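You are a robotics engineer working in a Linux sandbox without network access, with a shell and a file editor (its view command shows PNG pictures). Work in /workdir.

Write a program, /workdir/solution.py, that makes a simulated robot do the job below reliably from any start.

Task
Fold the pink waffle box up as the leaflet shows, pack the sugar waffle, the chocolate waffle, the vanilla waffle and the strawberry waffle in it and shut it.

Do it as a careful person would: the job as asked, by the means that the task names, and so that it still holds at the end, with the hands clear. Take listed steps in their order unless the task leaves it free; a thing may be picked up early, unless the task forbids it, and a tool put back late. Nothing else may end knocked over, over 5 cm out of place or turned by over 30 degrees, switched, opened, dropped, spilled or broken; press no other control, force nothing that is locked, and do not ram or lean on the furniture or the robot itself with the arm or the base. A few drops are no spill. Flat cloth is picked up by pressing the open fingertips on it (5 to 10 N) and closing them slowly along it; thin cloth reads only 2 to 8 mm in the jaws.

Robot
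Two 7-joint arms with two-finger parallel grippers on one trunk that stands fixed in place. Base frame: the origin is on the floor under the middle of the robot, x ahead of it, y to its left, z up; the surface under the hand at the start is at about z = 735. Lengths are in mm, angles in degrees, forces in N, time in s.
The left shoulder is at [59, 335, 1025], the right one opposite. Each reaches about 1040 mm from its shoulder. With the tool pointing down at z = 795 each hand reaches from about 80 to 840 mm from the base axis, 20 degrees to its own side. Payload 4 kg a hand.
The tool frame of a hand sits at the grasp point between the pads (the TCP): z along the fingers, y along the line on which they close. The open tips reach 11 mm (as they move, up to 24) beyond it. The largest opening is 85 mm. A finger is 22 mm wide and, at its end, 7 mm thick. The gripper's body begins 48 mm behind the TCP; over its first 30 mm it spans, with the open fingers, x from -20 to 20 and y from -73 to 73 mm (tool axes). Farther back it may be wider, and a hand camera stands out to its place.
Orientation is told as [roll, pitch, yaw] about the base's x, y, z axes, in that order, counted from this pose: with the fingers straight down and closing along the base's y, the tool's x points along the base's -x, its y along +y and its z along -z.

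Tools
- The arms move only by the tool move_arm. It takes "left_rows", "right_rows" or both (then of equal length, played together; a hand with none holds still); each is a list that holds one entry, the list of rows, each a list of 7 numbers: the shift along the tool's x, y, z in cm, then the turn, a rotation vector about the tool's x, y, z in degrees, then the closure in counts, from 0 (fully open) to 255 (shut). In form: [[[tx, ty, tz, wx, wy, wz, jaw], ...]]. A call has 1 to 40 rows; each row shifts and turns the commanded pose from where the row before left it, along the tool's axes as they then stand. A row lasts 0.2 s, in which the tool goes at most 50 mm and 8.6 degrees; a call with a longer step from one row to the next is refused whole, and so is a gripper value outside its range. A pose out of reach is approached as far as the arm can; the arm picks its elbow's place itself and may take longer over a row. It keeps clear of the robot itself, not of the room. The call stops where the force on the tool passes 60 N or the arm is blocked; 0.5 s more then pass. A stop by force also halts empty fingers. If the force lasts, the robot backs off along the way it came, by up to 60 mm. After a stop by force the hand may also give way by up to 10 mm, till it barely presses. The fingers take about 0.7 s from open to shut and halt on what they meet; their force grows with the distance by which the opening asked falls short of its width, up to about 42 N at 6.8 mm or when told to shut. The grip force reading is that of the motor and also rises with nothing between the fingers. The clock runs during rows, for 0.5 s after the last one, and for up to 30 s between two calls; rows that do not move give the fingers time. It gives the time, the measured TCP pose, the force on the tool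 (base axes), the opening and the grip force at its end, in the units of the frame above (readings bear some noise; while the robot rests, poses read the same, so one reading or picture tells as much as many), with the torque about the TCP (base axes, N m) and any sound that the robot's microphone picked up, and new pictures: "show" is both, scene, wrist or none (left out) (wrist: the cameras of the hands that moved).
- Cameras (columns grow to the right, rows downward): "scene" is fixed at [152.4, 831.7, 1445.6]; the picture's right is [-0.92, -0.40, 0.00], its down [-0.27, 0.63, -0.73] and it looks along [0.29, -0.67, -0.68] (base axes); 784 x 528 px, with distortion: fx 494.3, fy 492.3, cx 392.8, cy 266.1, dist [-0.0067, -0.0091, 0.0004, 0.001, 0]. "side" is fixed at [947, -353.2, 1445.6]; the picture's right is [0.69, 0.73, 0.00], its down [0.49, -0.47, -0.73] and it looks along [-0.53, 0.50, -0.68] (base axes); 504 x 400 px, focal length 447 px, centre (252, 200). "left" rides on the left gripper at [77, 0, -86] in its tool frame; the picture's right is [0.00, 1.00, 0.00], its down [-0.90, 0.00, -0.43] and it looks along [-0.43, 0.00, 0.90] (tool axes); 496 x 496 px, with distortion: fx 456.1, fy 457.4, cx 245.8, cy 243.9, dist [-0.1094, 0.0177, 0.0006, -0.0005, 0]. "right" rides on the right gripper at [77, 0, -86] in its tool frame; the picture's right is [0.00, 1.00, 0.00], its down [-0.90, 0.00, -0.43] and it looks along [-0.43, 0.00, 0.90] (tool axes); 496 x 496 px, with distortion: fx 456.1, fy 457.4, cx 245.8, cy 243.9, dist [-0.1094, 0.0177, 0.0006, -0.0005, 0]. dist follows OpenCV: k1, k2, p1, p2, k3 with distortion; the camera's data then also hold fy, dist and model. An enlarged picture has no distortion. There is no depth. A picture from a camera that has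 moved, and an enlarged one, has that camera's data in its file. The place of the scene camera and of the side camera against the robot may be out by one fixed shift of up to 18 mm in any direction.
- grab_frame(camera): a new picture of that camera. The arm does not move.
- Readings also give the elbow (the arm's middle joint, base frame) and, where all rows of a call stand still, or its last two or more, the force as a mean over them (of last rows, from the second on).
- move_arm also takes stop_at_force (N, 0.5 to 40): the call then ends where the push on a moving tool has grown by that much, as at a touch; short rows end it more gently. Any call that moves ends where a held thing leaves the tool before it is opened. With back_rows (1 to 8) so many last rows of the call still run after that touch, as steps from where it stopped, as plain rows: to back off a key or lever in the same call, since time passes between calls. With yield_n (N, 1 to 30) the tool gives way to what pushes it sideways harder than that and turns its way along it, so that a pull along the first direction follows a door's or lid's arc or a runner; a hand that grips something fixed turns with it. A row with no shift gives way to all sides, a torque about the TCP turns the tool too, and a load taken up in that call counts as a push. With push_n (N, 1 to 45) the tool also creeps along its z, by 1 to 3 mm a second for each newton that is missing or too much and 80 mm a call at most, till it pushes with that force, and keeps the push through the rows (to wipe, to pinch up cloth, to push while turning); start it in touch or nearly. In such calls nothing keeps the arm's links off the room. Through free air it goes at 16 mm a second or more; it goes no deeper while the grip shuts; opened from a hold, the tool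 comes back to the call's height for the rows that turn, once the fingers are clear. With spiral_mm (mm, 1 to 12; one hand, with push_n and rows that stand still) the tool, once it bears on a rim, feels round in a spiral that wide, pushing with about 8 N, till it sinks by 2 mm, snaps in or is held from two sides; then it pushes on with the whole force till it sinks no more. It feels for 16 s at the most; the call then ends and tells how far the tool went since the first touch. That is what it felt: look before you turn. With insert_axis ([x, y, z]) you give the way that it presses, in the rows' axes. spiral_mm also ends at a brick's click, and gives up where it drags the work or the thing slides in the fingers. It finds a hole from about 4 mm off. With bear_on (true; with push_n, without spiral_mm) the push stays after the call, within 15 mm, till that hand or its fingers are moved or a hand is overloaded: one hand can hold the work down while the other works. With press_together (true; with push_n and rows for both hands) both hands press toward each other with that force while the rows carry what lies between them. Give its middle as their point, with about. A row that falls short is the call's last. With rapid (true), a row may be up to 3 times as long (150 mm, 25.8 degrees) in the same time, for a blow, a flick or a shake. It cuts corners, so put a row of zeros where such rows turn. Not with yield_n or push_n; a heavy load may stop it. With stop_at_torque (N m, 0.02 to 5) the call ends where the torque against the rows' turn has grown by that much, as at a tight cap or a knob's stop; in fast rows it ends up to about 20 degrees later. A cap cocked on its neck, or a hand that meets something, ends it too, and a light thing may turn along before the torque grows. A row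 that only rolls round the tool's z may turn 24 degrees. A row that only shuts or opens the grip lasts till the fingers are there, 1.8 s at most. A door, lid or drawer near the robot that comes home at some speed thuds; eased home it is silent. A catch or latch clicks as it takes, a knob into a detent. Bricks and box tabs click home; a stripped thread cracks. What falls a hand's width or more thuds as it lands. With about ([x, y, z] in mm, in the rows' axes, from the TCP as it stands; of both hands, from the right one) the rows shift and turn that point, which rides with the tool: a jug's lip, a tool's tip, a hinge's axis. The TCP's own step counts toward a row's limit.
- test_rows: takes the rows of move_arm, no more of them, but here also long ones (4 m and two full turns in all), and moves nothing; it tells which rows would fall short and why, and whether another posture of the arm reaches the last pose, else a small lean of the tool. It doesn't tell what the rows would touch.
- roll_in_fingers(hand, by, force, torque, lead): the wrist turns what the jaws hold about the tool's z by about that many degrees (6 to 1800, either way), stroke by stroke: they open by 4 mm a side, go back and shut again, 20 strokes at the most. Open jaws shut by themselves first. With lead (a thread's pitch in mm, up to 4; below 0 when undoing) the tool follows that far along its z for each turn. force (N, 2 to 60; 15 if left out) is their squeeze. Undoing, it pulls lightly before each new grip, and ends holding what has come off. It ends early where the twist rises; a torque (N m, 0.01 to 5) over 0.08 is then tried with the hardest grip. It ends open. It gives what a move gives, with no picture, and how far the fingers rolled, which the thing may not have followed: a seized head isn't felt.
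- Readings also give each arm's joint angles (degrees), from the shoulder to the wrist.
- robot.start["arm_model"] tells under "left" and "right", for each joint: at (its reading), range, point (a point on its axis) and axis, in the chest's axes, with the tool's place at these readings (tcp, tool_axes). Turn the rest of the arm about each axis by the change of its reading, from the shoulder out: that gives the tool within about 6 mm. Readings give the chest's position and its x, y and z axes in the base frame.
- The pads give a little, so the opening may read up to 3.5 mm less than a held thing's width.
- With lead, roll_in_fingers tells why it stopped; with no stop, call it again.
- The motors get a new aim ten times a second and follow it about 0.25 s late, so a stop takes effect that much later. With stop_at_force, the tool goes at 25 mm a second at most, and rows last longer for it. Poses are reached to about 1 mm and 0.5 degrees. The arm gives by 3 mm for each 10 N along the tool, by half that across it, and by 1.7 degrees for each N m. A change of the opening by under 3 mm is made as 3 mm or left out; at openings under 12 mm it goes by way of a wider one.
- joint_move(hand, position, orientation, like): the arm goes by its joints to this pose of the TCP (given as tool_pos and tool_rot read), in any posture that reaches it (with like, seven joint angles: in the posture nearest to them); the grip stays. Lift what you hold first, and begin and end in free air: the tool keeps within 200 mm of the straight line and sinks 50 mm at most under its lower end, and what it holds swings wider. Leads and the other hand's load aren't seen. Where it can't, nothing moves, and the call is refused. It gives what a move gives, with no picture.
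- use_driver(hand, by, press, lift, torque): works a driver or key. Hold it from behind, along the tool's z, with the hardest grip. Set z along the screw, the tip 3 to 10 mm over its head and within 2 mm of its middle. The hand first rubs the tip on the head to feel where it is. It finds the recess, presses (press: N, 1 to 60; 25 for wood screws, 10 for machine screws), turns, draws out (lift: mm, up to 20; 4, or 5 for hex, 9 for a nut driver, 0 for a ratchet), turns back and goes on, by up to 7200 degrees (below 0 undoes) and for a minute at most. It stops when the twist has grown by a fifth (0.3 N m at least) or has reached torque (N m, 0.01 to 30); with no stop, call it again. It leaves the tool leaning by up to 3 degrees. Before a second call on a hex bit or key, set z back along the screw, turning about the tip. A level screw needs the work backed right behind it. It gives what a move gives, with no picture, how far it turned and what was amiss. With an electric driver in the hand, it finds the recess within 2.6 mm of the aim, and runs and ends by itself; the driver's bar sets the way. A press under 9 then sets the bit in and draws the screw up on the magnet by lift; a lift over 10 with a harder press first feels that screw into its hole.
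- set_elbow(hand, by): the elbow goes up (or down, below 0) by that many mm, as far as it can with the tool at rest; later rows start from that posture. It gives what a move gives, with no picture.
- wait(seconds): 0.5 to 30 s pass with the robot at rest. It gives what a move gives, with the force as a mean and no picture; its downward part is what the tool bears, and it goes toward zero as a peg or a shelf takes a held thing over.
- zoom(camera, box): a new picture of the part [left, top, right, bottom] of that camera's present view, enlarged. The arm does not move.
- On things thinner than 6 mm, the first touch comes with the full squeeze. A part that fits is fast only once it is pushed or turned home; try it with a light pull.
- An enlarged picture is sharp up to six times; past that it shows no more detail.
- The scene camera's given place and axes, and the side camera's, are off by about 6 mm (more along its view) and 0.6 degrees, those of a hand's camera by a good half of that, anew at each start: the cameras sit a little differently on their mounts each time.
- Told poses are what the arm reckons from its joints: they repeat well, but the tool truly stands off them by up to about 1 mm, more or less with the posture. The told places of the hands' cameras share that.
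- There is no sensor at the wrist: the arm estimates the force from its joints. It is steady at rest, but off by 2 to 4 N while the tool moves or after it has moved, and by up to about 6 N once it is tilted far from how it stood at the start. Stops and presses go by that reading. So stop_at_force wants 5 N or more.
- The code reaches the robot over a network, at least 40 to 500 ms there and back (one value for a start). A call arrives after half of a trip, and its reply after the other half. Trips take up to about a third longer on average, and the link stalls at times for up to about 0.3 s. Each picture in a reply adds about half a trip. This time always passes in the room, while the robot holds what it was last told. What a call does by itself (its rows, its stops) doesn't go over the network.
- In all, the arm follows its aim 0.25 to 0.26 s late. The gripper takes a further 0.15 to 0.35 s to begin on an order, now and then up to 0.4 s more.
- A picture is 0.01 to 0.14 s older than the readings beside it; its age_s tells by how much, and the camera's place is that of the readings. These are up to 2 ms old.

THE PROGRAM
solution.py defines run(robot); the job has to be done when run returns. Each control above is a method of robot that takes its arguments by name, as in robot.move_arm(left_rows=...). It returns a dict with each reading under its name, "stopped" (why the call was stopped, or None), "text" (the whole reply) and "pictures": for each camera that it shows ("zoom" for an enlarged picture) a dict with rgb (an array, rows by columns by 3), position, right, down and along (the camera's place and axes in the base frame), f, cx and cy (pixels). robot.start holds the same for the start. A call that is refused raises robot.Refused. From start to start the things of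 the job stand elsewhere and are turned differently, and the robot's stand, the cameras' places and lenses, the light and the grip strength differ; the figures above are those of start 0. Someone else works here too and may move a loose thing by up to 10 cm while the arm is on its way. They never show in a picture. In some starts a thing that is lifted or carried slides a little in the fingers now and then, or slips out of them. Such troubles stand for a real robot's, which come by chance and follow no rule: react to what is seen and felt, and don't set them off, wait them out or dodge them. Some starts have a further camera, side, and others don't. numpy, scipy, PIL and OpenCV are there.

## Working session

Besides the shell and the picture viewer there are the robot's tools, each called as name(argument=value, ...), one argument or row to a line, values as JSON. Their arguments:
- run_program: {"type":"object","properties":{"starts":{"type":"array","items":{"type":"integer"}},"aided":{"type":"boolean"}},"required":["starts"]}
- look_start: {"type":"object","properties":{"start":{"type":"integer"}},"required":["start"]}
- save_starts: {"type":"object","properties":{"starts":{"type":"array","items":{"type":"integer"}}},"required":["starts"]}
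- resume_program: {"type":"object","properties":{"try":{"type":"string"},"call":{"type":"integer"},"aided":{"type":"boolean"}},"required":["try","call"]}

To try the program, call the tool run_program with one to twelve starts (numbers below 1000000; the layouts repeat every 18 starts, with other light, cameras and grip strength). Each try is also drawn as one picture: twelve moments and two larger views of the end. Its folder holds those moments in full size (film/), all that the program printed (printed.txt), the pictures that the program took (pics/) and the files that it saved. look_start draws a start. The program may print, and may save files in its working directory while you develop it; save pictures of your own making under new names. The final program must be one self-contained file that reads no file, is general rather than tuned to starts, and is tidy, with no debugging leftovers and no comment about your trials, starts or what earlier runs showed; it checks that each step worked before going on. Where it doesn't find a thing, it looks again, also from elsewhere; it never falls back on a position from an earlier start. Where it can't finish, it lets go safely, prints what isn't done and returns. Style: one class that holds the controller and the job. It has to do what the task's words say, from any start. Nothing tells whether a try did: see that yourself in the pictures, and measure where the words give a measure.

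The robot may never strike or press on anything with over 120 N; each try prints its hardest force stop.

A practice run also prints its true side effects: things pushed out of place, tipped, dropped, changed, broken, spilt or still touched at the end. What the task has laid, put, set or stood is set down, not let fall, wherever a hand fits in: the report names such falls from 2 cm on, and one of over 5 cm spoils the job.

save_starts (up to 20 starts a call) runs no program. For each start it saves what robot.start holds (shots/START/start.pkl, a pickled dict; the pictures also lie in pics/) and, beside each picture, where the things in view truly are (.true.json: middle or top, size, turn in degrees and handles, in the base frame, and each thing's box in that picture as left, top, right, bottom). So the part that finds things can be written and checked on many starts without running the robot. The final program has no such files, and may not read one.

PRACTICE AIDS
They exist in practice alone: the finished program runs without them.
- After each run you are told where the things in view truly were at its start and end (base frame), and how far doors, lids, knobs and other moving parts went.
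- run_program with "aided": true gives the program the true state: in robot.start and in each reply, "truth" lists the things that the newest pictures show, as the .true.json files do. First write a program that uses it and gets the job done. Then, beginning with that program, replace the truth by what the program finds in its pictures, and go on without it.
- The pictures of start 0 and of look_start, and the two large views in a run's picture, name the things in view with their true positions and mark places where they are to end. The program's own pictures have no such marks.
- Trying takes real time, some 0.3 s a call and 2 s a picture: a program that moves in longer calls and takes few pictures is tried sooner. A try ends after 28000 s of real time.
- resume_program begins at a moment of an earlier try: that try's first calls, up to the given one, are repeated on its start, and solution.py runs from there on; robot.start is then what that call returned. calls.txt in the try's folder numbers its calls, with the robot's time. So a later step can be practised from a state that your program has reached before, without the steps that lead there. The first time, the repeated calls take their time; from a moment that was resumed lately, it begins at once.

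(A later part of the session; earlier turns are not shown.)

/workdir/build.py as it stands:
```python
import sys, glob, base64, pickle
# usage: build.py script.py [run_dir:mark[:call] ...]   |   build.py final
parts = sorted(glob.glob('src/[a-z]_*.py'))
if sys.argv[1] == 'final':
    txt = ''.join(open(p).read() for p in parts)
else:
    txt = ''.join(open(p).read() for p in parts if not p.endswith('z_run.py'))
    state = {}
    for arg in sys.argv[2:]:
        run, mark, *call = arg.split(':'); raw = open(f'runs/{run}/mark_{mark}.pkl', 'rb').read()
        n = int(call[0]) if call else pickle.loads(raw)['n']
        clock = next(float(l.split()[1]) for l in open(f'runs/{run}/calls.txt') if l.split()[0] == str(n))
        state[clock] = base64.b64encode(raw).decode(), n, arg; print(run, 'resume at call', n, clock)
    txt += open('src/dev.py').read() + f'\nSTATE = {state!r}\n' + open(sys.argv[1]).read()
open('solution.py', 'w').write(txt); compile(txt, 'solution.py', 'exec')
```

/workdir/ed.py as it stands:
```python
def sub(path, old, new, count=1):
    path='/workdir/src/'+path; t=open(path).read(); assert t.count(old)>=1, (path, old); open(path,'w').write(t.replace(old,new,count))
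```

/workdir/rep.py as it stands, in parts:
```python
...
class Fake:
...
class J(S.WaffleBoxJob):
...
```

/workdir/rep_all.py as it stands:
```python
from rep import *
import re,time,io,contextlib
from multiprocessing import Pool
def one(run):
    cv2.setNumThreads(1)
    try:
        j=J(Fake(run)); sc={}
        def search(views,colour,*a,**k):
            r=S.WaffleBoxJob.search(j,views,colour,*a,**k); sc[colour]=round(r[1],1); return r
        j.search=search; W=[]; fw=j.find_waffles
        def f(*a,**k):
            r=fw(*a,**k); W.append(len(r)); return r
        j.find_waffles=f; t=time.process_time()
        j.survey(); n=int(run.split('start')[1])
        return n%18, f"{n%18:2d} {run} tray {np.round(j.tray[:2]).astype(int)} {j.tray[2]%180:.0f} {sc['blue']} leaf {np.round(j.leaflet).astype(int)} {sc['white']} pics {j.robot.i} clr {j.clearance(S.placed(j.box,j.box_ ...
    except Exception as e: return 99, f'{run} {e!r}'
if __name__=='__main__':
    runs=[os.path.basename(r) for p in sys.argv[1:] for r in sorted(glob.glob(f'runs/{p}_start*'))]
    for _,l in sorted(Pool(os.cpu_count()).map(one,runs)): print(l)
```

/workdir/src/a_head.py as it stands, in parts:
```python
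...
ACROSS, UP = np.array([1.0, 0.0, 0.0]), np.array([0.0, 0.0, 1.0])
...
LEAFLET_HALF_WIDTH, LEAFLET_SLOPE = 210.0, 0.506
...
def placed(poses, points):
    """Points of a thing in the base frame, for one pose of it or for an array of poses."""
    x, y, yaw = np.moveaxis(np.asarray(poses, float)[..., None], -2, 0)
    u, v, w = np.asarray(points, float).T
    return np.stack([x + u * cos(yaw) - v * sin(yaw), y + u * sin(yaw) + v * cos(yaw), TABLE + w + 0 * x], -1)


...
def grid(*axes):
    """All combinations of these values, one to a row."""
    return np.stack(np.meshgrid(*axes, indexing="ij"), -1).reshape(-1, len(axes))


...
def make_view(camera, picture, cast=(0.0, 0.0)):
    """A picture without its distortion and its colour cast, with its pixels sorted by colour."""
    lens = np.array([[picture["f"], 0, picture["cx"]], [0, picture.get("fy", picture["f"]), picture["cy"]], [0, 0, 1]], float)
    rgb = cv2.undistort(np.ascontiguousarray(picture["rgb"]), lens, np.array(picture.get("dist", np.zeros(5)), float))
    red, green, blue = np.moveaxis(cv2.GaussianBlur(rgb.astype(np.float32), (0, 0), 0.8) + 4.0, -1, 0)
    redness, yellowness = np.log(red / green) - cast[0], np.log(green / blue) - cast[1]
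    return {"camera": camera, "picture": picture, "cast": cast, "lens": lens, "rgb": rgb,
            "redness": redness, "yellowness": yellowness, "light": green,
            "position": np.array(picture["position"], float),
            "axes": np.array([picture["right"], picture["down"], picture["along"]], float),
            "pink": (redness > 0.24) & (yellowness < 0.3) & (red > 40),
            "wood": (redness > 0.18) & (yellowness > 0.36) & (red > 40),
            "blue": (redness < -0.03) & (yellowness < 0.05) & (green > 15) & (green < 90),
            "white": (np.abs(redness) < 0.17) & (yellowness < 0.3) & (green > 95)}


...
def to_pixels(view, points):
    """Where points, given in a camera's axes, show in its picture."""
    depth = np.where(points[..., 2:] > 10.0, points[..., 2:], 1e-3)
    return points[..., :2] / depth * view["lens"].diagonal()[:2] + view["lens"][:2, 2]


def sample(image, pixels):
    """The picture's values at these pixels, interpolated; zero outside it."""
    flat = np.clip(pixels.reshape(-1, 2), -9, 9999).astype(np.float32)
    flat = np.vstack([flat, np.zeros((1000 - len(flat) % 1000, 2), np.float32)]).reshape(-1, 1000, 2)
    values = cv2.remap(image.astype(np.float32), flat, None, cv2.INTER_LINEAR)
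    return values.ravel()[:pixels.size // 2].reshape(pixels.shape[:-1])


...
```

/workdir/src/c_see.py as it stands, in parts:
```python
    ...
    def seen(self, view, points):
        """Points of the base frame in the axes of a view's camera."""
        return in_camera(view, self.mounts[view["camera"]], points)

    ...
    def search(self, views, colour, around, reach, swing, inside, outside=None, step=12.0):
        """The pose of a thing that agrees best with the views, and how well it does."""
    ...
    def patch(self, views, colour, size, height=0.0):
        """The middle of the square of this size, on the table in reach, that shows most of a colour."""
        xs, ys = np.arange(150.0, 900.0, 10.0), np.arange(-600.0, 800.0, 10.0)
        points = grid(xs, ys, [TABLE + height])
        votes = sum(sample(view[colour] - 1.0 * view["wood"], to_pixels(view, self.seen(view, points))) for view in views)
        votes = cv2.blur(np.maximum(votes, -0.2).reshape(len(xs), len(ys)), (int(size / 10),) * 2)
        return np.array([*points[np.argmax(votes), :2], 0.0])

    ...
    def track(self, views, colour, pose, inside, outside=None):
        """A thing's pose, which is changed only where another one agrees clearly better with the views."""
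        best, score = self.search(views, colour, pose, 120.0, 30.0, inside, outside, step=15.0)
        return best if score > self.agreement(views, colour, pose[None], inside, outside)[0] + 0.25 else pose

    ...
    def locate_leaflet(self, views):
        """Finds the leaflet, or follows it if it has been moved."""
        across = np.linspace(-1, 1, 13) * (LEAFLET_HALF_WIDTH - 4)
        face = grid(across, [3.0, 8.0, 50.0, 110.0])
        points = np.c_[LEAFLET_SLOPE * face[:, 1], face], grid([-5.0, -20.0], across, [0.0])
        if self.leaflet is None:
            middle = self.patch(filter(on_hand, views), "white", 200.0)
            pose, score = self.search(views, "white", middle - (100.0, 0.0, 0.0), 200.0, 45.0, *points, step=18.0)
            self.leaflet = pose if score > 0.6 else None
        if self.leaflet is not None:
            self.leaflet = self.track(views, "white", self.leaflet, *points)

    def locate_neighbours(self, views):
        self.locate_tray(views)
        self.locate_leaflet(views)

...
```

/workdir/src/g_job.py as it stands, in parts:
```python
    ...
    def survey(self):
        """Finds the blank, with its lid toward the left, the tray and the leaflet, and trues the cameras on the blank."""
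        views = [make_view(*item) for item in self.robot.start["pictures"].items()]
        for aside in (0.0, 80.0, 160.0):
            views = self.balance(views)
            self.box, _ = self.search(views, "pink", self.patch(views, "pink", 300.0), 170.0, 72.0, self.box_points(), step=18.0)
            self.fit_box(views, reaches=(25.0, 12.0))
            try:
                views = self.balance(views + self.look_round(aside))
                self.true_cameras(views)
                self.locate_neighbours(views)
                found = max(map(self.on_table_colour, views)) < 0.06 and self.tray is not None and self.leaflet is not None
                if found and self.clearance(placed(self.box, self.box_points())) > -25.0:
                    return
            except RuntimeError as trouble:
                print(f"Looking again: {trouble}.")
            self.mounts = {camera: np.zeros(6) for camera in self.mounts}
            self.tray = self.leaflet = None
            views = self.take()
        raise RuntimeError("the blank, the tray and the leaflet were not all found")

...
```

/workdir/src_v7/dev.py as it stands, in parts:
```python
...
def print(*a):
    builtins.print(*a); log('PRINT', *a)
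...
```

```bash
cd /workdir && python3 - <<'E'
from ed import sub
sub('a_head.py','(green > 95)}','(green > 80)}')
E
python3 build.py final && OMP_NUM_THREADS=1 python3 rep_all.py 056 060 068 069 079 | cut -c1-95; cat exp.py; python3 build.py exp.py
```

```text
 0 056_start2016 tray [ 474 -165] 49 4.5 leaf [696 122   5] 7.5 pics 9 clr 47 cast 0.06 W[3] 8s
 0 068_start3006 tray [ 471 -164] 50 6.0 leaf [694 122   3] 7.0 pics 9 clr 45 cast 0.04 W[4] 8s
 0 079_start4014 tray [ 475 -164] 50 5.9 leaf [694 122   4] 4.4 pics 9 clr 46 cast 0.08 W[4] 7s
 0 079_start4104 tray [ 474 -164] 50 6.0 leaf [692 126   4] 5.6 pics 9 clr 45 cast 0.08 W[3] 8s
 1 056_start2017 tray [ 407 -218] 44 5.2 leaf [644 126  -2] 6.5 pics 9 clr 23 cast 0.04 W[2] 8s
 1 068_start3007 tray [ 402 -218] 44 5.0 leaf [640 120  -2] 6.2 pics 9 clr 21 cast 0.08 W[1, 0,
 1 079_start4015 tray [ 404 -219] 43 4.7 leaf [642 124  -2] 6.9 pics 9 clr 25 cast 0.16 W[1, 0,
 1 079_start4033 tray [ 404 -222] 43 4.2 leaf [644 120  -2] 5.4 pics 9 clr 25 cast 0.10 W[2] 7s
 2 056_start2018 tray [ 484 -172] 65 4.9 leaf [686 182   0] 6.3 pics 9 clr 72 cast 0.06 W[3] 8s
 2 068_start3008 tray [ 485 -174] 66 7.2 leaf [688 182   0] 6.1 pics 9 clr 77 cast 0.10 W[4] 7s
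 2 079_start4034 tray [ 484 -171] 66 4.6 leaf [688 186   0] 6.7 pics 9 clr 76 cast 0.32 W[3] 7s
 3 056_start2019 tray [396 -54] 82 4.6 leaf [696 298  -1] 6.6 pics 9 clr 84 cast 0.06 W[2] 8s
 3 068_start3009 tray [394 -53] 82 5.2 leaf [696 298  -1] 6.3 pics 9 clr 85 cast 0.06 W[1, 0, 0
 4 056_start2020 tray [ 409 -286] 106 6.0 leaf [640 136  -3] 5.9 pics 9 clr 50 cast 0.10 W[1, 0
 4 068_start3010 tray [ 413 -285] 106 4.3 leaf [636 144  -3] 7.6 pics 9 clr 50 cast 0.10 W[0, 1
 5 056_start2021 tray [ 371 -183] 143 5.2 leaf [645  94   3] 5.9 pics 9 clr 64 cast 0.06 W[0, 0
 5 068_start3011 tray [ 373 -183] 143 4.1 leaf [644  92   3] 6.3 pics 9 clr 67 cast 0.04 W[1, 0
 6 056_start2022 tray [ 531 -139] 20 5.3 leaf [734 248  -5] 7.4 pics 9 clr 18 cast 0.02 W[2] 8s
 6 068_start3012 tray [ 534 -141] 20 5.2 leaf [732 250  -4] 6.4 pics 9 clr 20 cast 0.04 W[4] 8s
 6 079_start4074 tray [ 533 -137] 20 5.2 leaf [734 242  -4] 6.9 pics 9 clr 17 cast 0.10 W[4] 8s
 7 056_start2023 tray [ 457 -189] 72 5.0 leaf [700 180  13] 2.6 pics 9 clr 90 cast 0.04 W[2] 7s
 7 068_start3013 tray [ 452 -188] 72 5.0 leaf [700 180  13] 5.2 pics 9 clr 93 cast 0.06 W[3] 8s
 8 056_start2024 tray [ 480 -153] 45 4.9 leaf [689  79  -6] 5.3 pics 9 clr 37 cast 0.06 W[4] 7s
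 8 068_start3014 tray [ 480 -153] 46 5.3 leaf [689  73  -7] 5.2 pics 9 clr 34 cast 0.10 W[3] 7s
 9 060_start2025 tray [ 419 -133] 64 5.1 leaf [643 299  -5] 6.8 pics 9 clr 70 cast 0.02 W[2] 8s
 9 069_start3015 tray [ 420 -134] 63 5.2 leaf [638 268  -5] 5.6 pics 9 clr 70 cast 0.08 W[4] 8s
 9 079_start4113 tray [ 420 -136] 63 5.2 leaf [644 297  -5] 7.0 pics 9 clr 70 cast 0.10 W[2] 8s
10 060_start2026 tray [ 465 -119] 14 6.2 leaf [686 203  -2] 6.7 pics 9 clr 18 cast 0.06 W[4] 7s
10 069_start3016 tray [ 467 -119] 13 6.9 leaf [686 204  -2] 6.4 pics 9 clr 20 cast 0.06 W[4] 8s
10 079_start4096 tray [ 465 -123] 14 6.3 leaf [690 198  -2] 3.5 pics 9 clr 22 cast 0.10 W[2] 8s
11 060_start2027 tray [ 354 -293] 163 6.1 leaf [636 -22  -3] 4.8 pics 9 clr 61 cast 0.08 W[2] 7
11 069_start3017 tray [ 357 -289] 162 2.7 leaf [634 -20  -3] 4.7 pics 9 clr 58 cast 0.10 W[0, 0
11 079_start3017 tray [ 357 -290] 162 2.7 leaf [634 -20  -3] 4.7 pics 9 clr 58 cast 0.10 W[0, 0
11 079_start4043 tray [ 353 -292] 163 3.2 leaf [634 -24  -4] 4.0 pics 9 clr 60 cast 0.06 W[0, 0
12 060_start2028 tray [ 451 -170] 162 4.8 leaf [698 244   7] 5.7 pics 9 clr 37 cast 0.06 W[3] 8
12 069_start3018 tray [ 451 -171] 162 6.2 leaf [698 250   7] 7.3 pics 9 clr 37 cast 0.04 W[3] 7
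13 060_start2029 tray [ 460 -127] 21 7.9 leaf [694  70   4] 5.8 pics 9 clr 6 cast 0.04 W[3] 7s
13 069_start3019 tray [ 462 -127] 21 5.9 leaf [692  70   4] 5.5 pics 9 clr 6 cast 0.10 W[1, 0, 
13 079_start4099 tray [ 463 -130] 22 6.3 leaf [696  12   5] 4.6 pics 9 clr 7 cast 0.10 W[2] 8s
14 060_start2030 tray [ 423 -172] 156 3.3 leaf [690 126  11] 7.1 pics 9 clr 0 cast 0.08 W[2] 7s
14 069_start3020 tray [ 419 -172] 158 7.7 leaf [688 130  11] 7.8 pics 9 clr -0 cast 0.04 W[2] 8
15 060_start2031 tray [ 390 -296] 23 5.1 leaf [706  74 -18] 6.9 pics 9 clr 19 cast 0.06 W[0, 0,
15 069_start3021 tray [ 392 -303] 22 5.0 leaf [706  78 -18] 6.9 pics 9 clr 28 cast 0.10 W[0, 0,
16 060_start2032 tray [ 478 -164] 101 6.2 leaf [738 132  -2] 5.9 pics 9 clr 36 cast 0.08 W[4] 7
16 069_start3022 tray [ 481 -163] 102 4.4 leaf [738 128  -1] 7.3 pics 9 clr 33 cast 0.04 W[4] 7
17 060_start2033 tray [ 387 -207] 56 5.8 leaf [640 164  11] 7.6 pics 9 clr 23 cast 0.04 W[2] 8s
17 069_start3023 tray [ 387 -208] 56 5.1 leaf [640 162  11] 4.0 pics 9 clr 22 cast 0.10 W[2] 8s
17 079_start4067 tray [ 385 -206] 56 3.4 leaf [644 164  11] 2.1 pics 9 clr 23 cast 0.08 W[0, 0,
def script(j): whole(j)
```

```bash
cd /workdir && python3 build.py final && cat > /tmp/v.py <<'E'
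import sys; sys.path.insert(0,'/workdir')
from rep import *
rows=[]
for run in sys.argv[1:]:
    j=J(Fake(run)); j.talk=False; keep={}
    ll=j.locate_leaflet
    def f(views): keep['v']=views; ll(views)
    j.locate_leaflet=f; j.survey()
    across = np.linspace(-1, 1, 13) * (S.LEAFLET_HALF_WIDTH - 4)
    face = S.grid(across, [3.0, 8.0, 50.0, 110.0]); pts=np.c_[S.LEAFLET_SLOPE * face[:, 1], face]
    print(run,j.leaflet); ims=[]
    for v in keep['v']:
        px=S.to_pixels(v,j.seen(v,S.placed(j.leaflet,pts))); L=S.sample(v['light'],px); m=L>20
        if m.sum()>5:
            im=v['rgb'][...,::-1].copy(); im[v['white']]=im[v['white']]*(0.6,1,0.6)
            for p in px[m]: cv2.circle(im,tuple(map(int,p)),3,(255,0,0),-1)
            ims.append(cv2.resize(im,(330,280)))
    ims=(ims+[np.zeros_like(ims[0])]*6)[:6]; rows.append(np.hstack(ims))
cv2.imwrite('/tmp/b.png',np.vstack(rows))
E
OMP_NUM_THREADS=1 python3 /tmp/v.py 079_start4099 069_start3015
```

```text
079_start4099 [696.    12.     4.67]
069_start3015 [638.   268.    -4.67]
```

View /tmp/b.png

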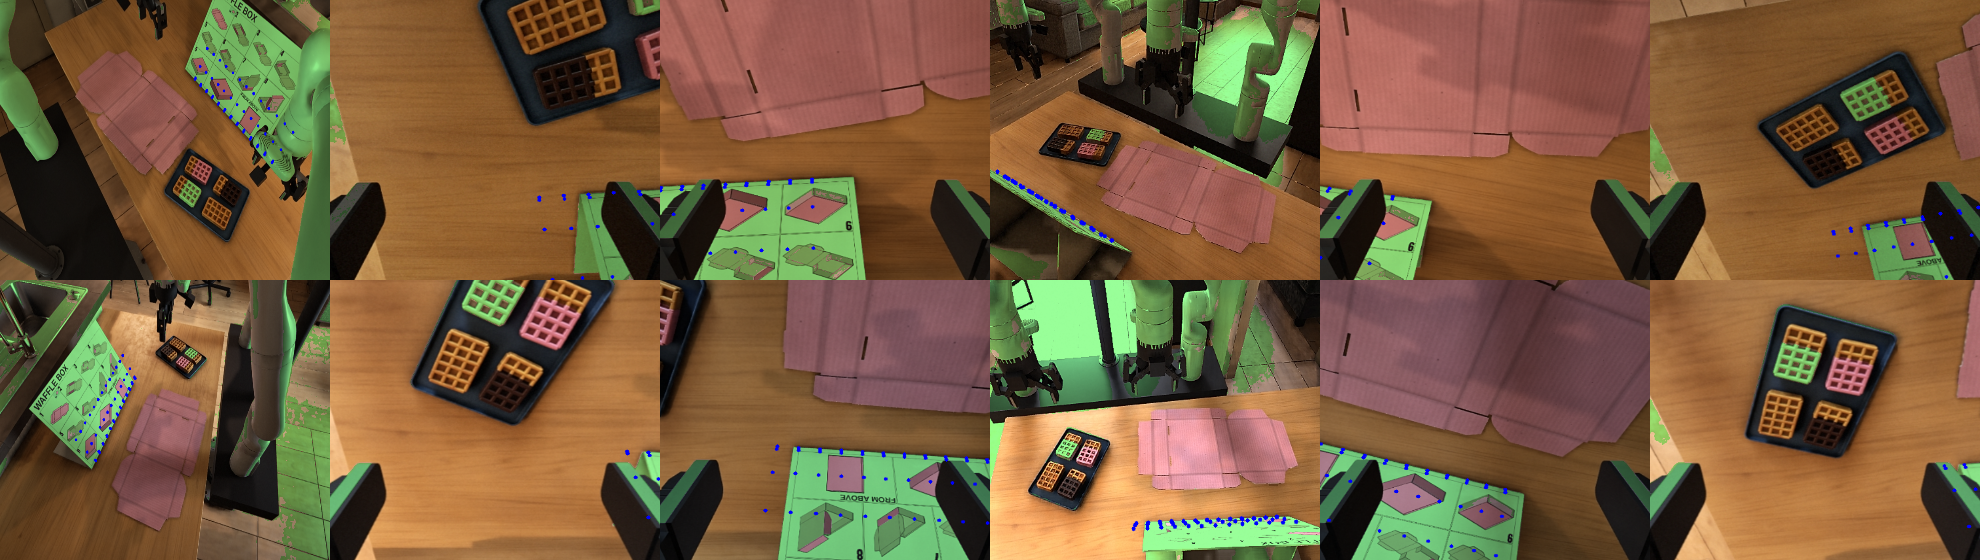

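```bash
cd /workdir && python3 - <<'E'
from ed import sub
sub('c_see.py','''        face = grid(across, [3.0, 8.0, 50.0, 110.0])
        points = np.c_[LEAFLET_SLOPE * face[:, 1], face], grid([-5.0, -20.0], across, [0.0])
''','''        face = grid([0.0], across, [3.0, 8.0, 50.0, 110.0])
        beside = grid([0.0], np.array([-1, 1]) * (LEAFLET_HALF_WIDTH + 12), np.arange(5.0, 50.0, 10.0))
        face, beside = (points + LEAFLET_SLOPE * points[:, 2:] * ACROSS for points in (face, beside))
        points = face, np.vstack([beside, grid([-5.0, -20.0], across, [0.0])])
''')
E
python3 build.py final && OMP_NUM_THREADS=1 python3 rep_all.py 056 060 068 069 079 | sed 's/tray.*leaf/leaf/; s/cast.*//; s/pics//' | paste - - 
```

```text
 0 056_start2016 leaf [696 122   4] 7.1  9 clr 47 	 0 068_start3006 leaf [694 120   4] 6.8  9 clr 45 
 0 079_start4014 leaf [696 118   5] 4.4  9 clr 46 	 0 079_start4104 leaf [692 126   4] 5.5  9 clr 45 
 1 056_start2017 leaf [642 122  -2] 5.6  9 clr 23 	 1 068_start3007 leaf [642 118  -1] 6.0  9 clr 21 
 1 079_start4015 leaf [642 124  -2] 6.7  9 clr 25 	 1 079_start4033 leaf [644 120  -2] 5.5  9 clr 25 
 2 056_start2018 leaf [686 180   0] 6.1  9 clr 72 	 2 068_start3008 leaf [688 180   0] 6.3  9 clr 77 
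 2 079_start4034 leaf [688 184   0] 6.2  9 clr 76 	 3 056_start2019 leaf [696 296  -1] 5.9  9 clr 84 
 3 068_start3009 leaf [698 294  -1] 5.8  9 clr 87 	 4 056_start2020 leaf [640 136  -2] 5.4  9 clr 50 
 4 068_start3010 leaf [636 144  -3] 7.1  9 clr 50 	 5 056_start2021 leaf [644  94   3] 5.9  9 clr 64 
 5 068_start3011 leaf [644  92   3] 6.3  9 clr 67 	 6 056_start2022 leaf [734 248  -5] 7.1  9 clr 18 
 6 068_start3012 leaf [732 250  -4] 6.0  9 clr 20 	 6 079_start4074 leaf [734 242  -4] 6.5  9 clr 17 
 7 056_start2023 leaf [702 176  13] 2.8  9 clr 90 	 7 068_start3013 leaf [700 180  13] 4.9  9 clr 93 
 8 056_start2024 leaf [690  87  -6] 5.6  9 clr 37 	 8 068_start3014 leaf [686  50  -6] 4.0  9 clr 34 
 9 060_start2025 leaf [648 368  -5] 4.4  9 clr 70 	 9 069_start3015 leaf [638 268  -5] 4.8  9 clr 70 
 9 079_start4113 leaf [644 296  -5] 6.6  9 clr 70 	10 060_start2026 leaf [686 197  -1] 5.9  9 clr 18 
10 069_start3016 leaf [686 198  -2] 6.1  9 clr 20 	10 079_start4096 leaf [688 200  -1] 3.4  9 clr 22 
11 060_start2027 leaf [638 -22  -2] 4.5  9 clr 61 	11 069_start3017 leaf [634 -20  -3] 4.7  9 clr 58 
11 079_start3017 leaf [634 -20  -3] 4.7  9 clr 58 	11 079_start4043 leaf [634 -20  -4] 3.6  9 clr 60 
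12 060_start2028 leaf [698 244   7] 5.4  9 clr 37 	12 069_start3018 leaf [698 244   7] 7.0  9 clr 37 
13 060_start2029 leaf [694  72   4] 5.7  9 clr 6 	13 069_start3019 leaf [692  70   4] 5.3  9 clr 6 
13 079_start4099 leaf [690  70   4] 4.9  9 clr 7 	14 060_start2030 leaf [686 156  11] 5.3  9 clr -15 
14 069_start3020 leaf [689 124  11] 7.5  9 clr -0 	15 060_start2031 leaf [704  72 -18] 6.4  9 clr 19 
15 069_start3021 leaf [706  76 -18] 6.6  9 clr 28 	16 060_start2032 leaf [738 124  -1] 5.7  9 clr 34 
16 069_start3022 leaf [738 126  -1] 6.8  9 clr 33 	17 060_start2033 leaf [642 162  11] 6.9  9 clr 23 
17 069_start3023 leaf [642 164  11] 3.7  9 clr 22 	17 079_start4067 leaf [644 164  11] 1.8  9 clr 23 
```

```bash
cd /workdir && python3 - <<'E'
from ed import sub
t=open('src/c_see.py').read()
a=t.index('        if self.leaflet is None:\n'); b=t.index('    def locate_neighbours')
t=t[:a]+'''        if self.leaflet is None:
            middle = self.patch(filter(on_hand, views), "white", 200.0)
            pose, _ = self.search(views, "white", middle - (100.0, 0.0, 0.0), 200.0, 45.0, *points, step=18.0)
        else:
            pose = self.track(views, "white", self.leaflet, *points)
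        if pose is not self.leaflet:
            pose, score = self.search(views, "white", pose, 120.0, 4.0, *points, step=6.0)
            self.leaflet = pose if score > 0.6 else self.leaflet

'''+t[b:]
open('src/c_see.py','w').write(t)
sub('g_job.py','> -25.0:','> -60.0:')
E
python3 build.py final && OMP_NUM_THREADS=1 python3 rep_all.py 056 060 068 069 079 | sed 's/tray.*leaf/leaf/; s/cast.*\]//; s/pics//' | paste - - ; python3 build.py exp.py
```

```text
 0 056_start2016 leaf [695 121   4] 7.1  9 clr 47  7s	 0 068_start3006 leaf [693 121   4] 6.9  9 clr 45  8s
 0 079_start4014 leaf [695 119   4] 4.4  9 clr 46  8s	 0 079_start4104 leaf [693 125   4] 5.5  9 clr 45  9s
 1 056_start2017 leaf [643 123  -2] 5.6  9 clr 23  7s	 1 068_start3007 leaf [641 119  -2] 6.0  9 clr 21  9s
 1 079_start4015 leaf [643 125  -2] 6.8  9 clr 25  10s	 1 079_start4033 leaf [644 121  -2] 5.6  9 clr 25  8s
 2 056_start2018 leaf [686 179   0] 6.1  9 clr 72  7s	 2 068_start3008 leaf [688 181   0] 6.3  9 clr 77  8s
 2 079_start4034 leaf [688 185   0] 6.2  9 clr 76  8s	 3 056_start2019 leaf [697 297  -1] 5.9  9 clr 85  7s
 3 068_start3009 leaf [697 294   0] 5.8  9 clr 86  10s	 4 056_start2020 leaf [640 136  -2] 5.5  9 clr 50  9s
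 4 068_start3010 leaf [637 144  -3] 7.2  9 clr 50  10s	 5 056_start2021 leaf [644  95   3] 5.9  9 clr 64  9s
 5 068_start3011 leaf [643  93   3] 6.3  9 clr 67  10s	 6 056_start2022 leaf [734 247  -4] 7.1  9 clr 18  7s
 6 068_start3012 leaf [733 249  -4] 6.0  9 clr 20  9s	 6 079_start4074 leaf [735 243  -4] 6.5  9 clr 17  9s
 7 056_start2023 leaf [701 177  13] 2.9  9 clr 90  7s	 7 068_start3013 leaf [701 179  13] 4.9  9 clr 93  8s
 8 056_start2024 leaf [690  87  -6] 5.7  9 clr 37  7s	 8 068_start3014 leaf [689  85  -6] 5.4  9 clr 34  8s
 9 060_start2025 leaf [641 296  -5] 6.2  9 clr 70  7s	 9 069_start3015 leaf [640 297  -5] 6.2  9 clr 70  8s
 9 079_start4113 leaf [643 296  -5] 6.6  9 clr 70  8s	10 060_start2026 leaf [685 202  -2] 6.0  9 clr 18  7s
10 069_start3016 leaf [685 198  -2] 6.2  9 clr 20  8s	10 079_start4096 leaf [687 199  -1] 3.4  9 clr 22  8s
11 060_start2027 leaf [639 -23  -2] 4.6  9 clr 62  8s	11 069_start3017 leaf [633 -19  -3] 4.7  9 clr 58  10s
11 079_start3017 leaf [634 -19  -3] 4.7  9 clr 59  10s	11 079_start4043 leaf [633 -21  -4] 3.6  9 clr 59  10s
12 060_start2028 leaf [698 245   7] 5.4  9 clr 37  8s	12 069_start3018 leaf [699 243   6] 7.0  9 clr 37  8s
13 060_start2029 leaf [695  75   4] 5.8  9 clr 6  7s	13 069_start3019 leaf [693  69   4] 5.4  9 clr 6  10s
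13 079_start4099 leaf [690  69   4] 4.9  9 clr 7  8s	14 060_start2030 leaf [691 124  11] 7.0  9 clr -1  7s
14 069_start3020 leaf [689 129  11] 7.5  9 clr -1  8s	15 060_start2031 leaf [705  73 -18] 6.4  9 clr 19  10s
15 069_start3021 leaf [705  74 -18] 6.6  9 clr 28  10s	16 060_start2032 leaf [737 125  -2] 5.7  9 clr 34  8s
16 069_start3022 leaf [738 127  -1] 6.8  9 clr 33  8s	17 060_start2033 leaf [642 161  12] 6.9  9 clr 23  8s
17 069_start3023 leaf [641 161  11] 3.8  9 clr 22  8s	17 079_start4067 leaf [645 165  11] 1.8  9 clr 23  10s
```

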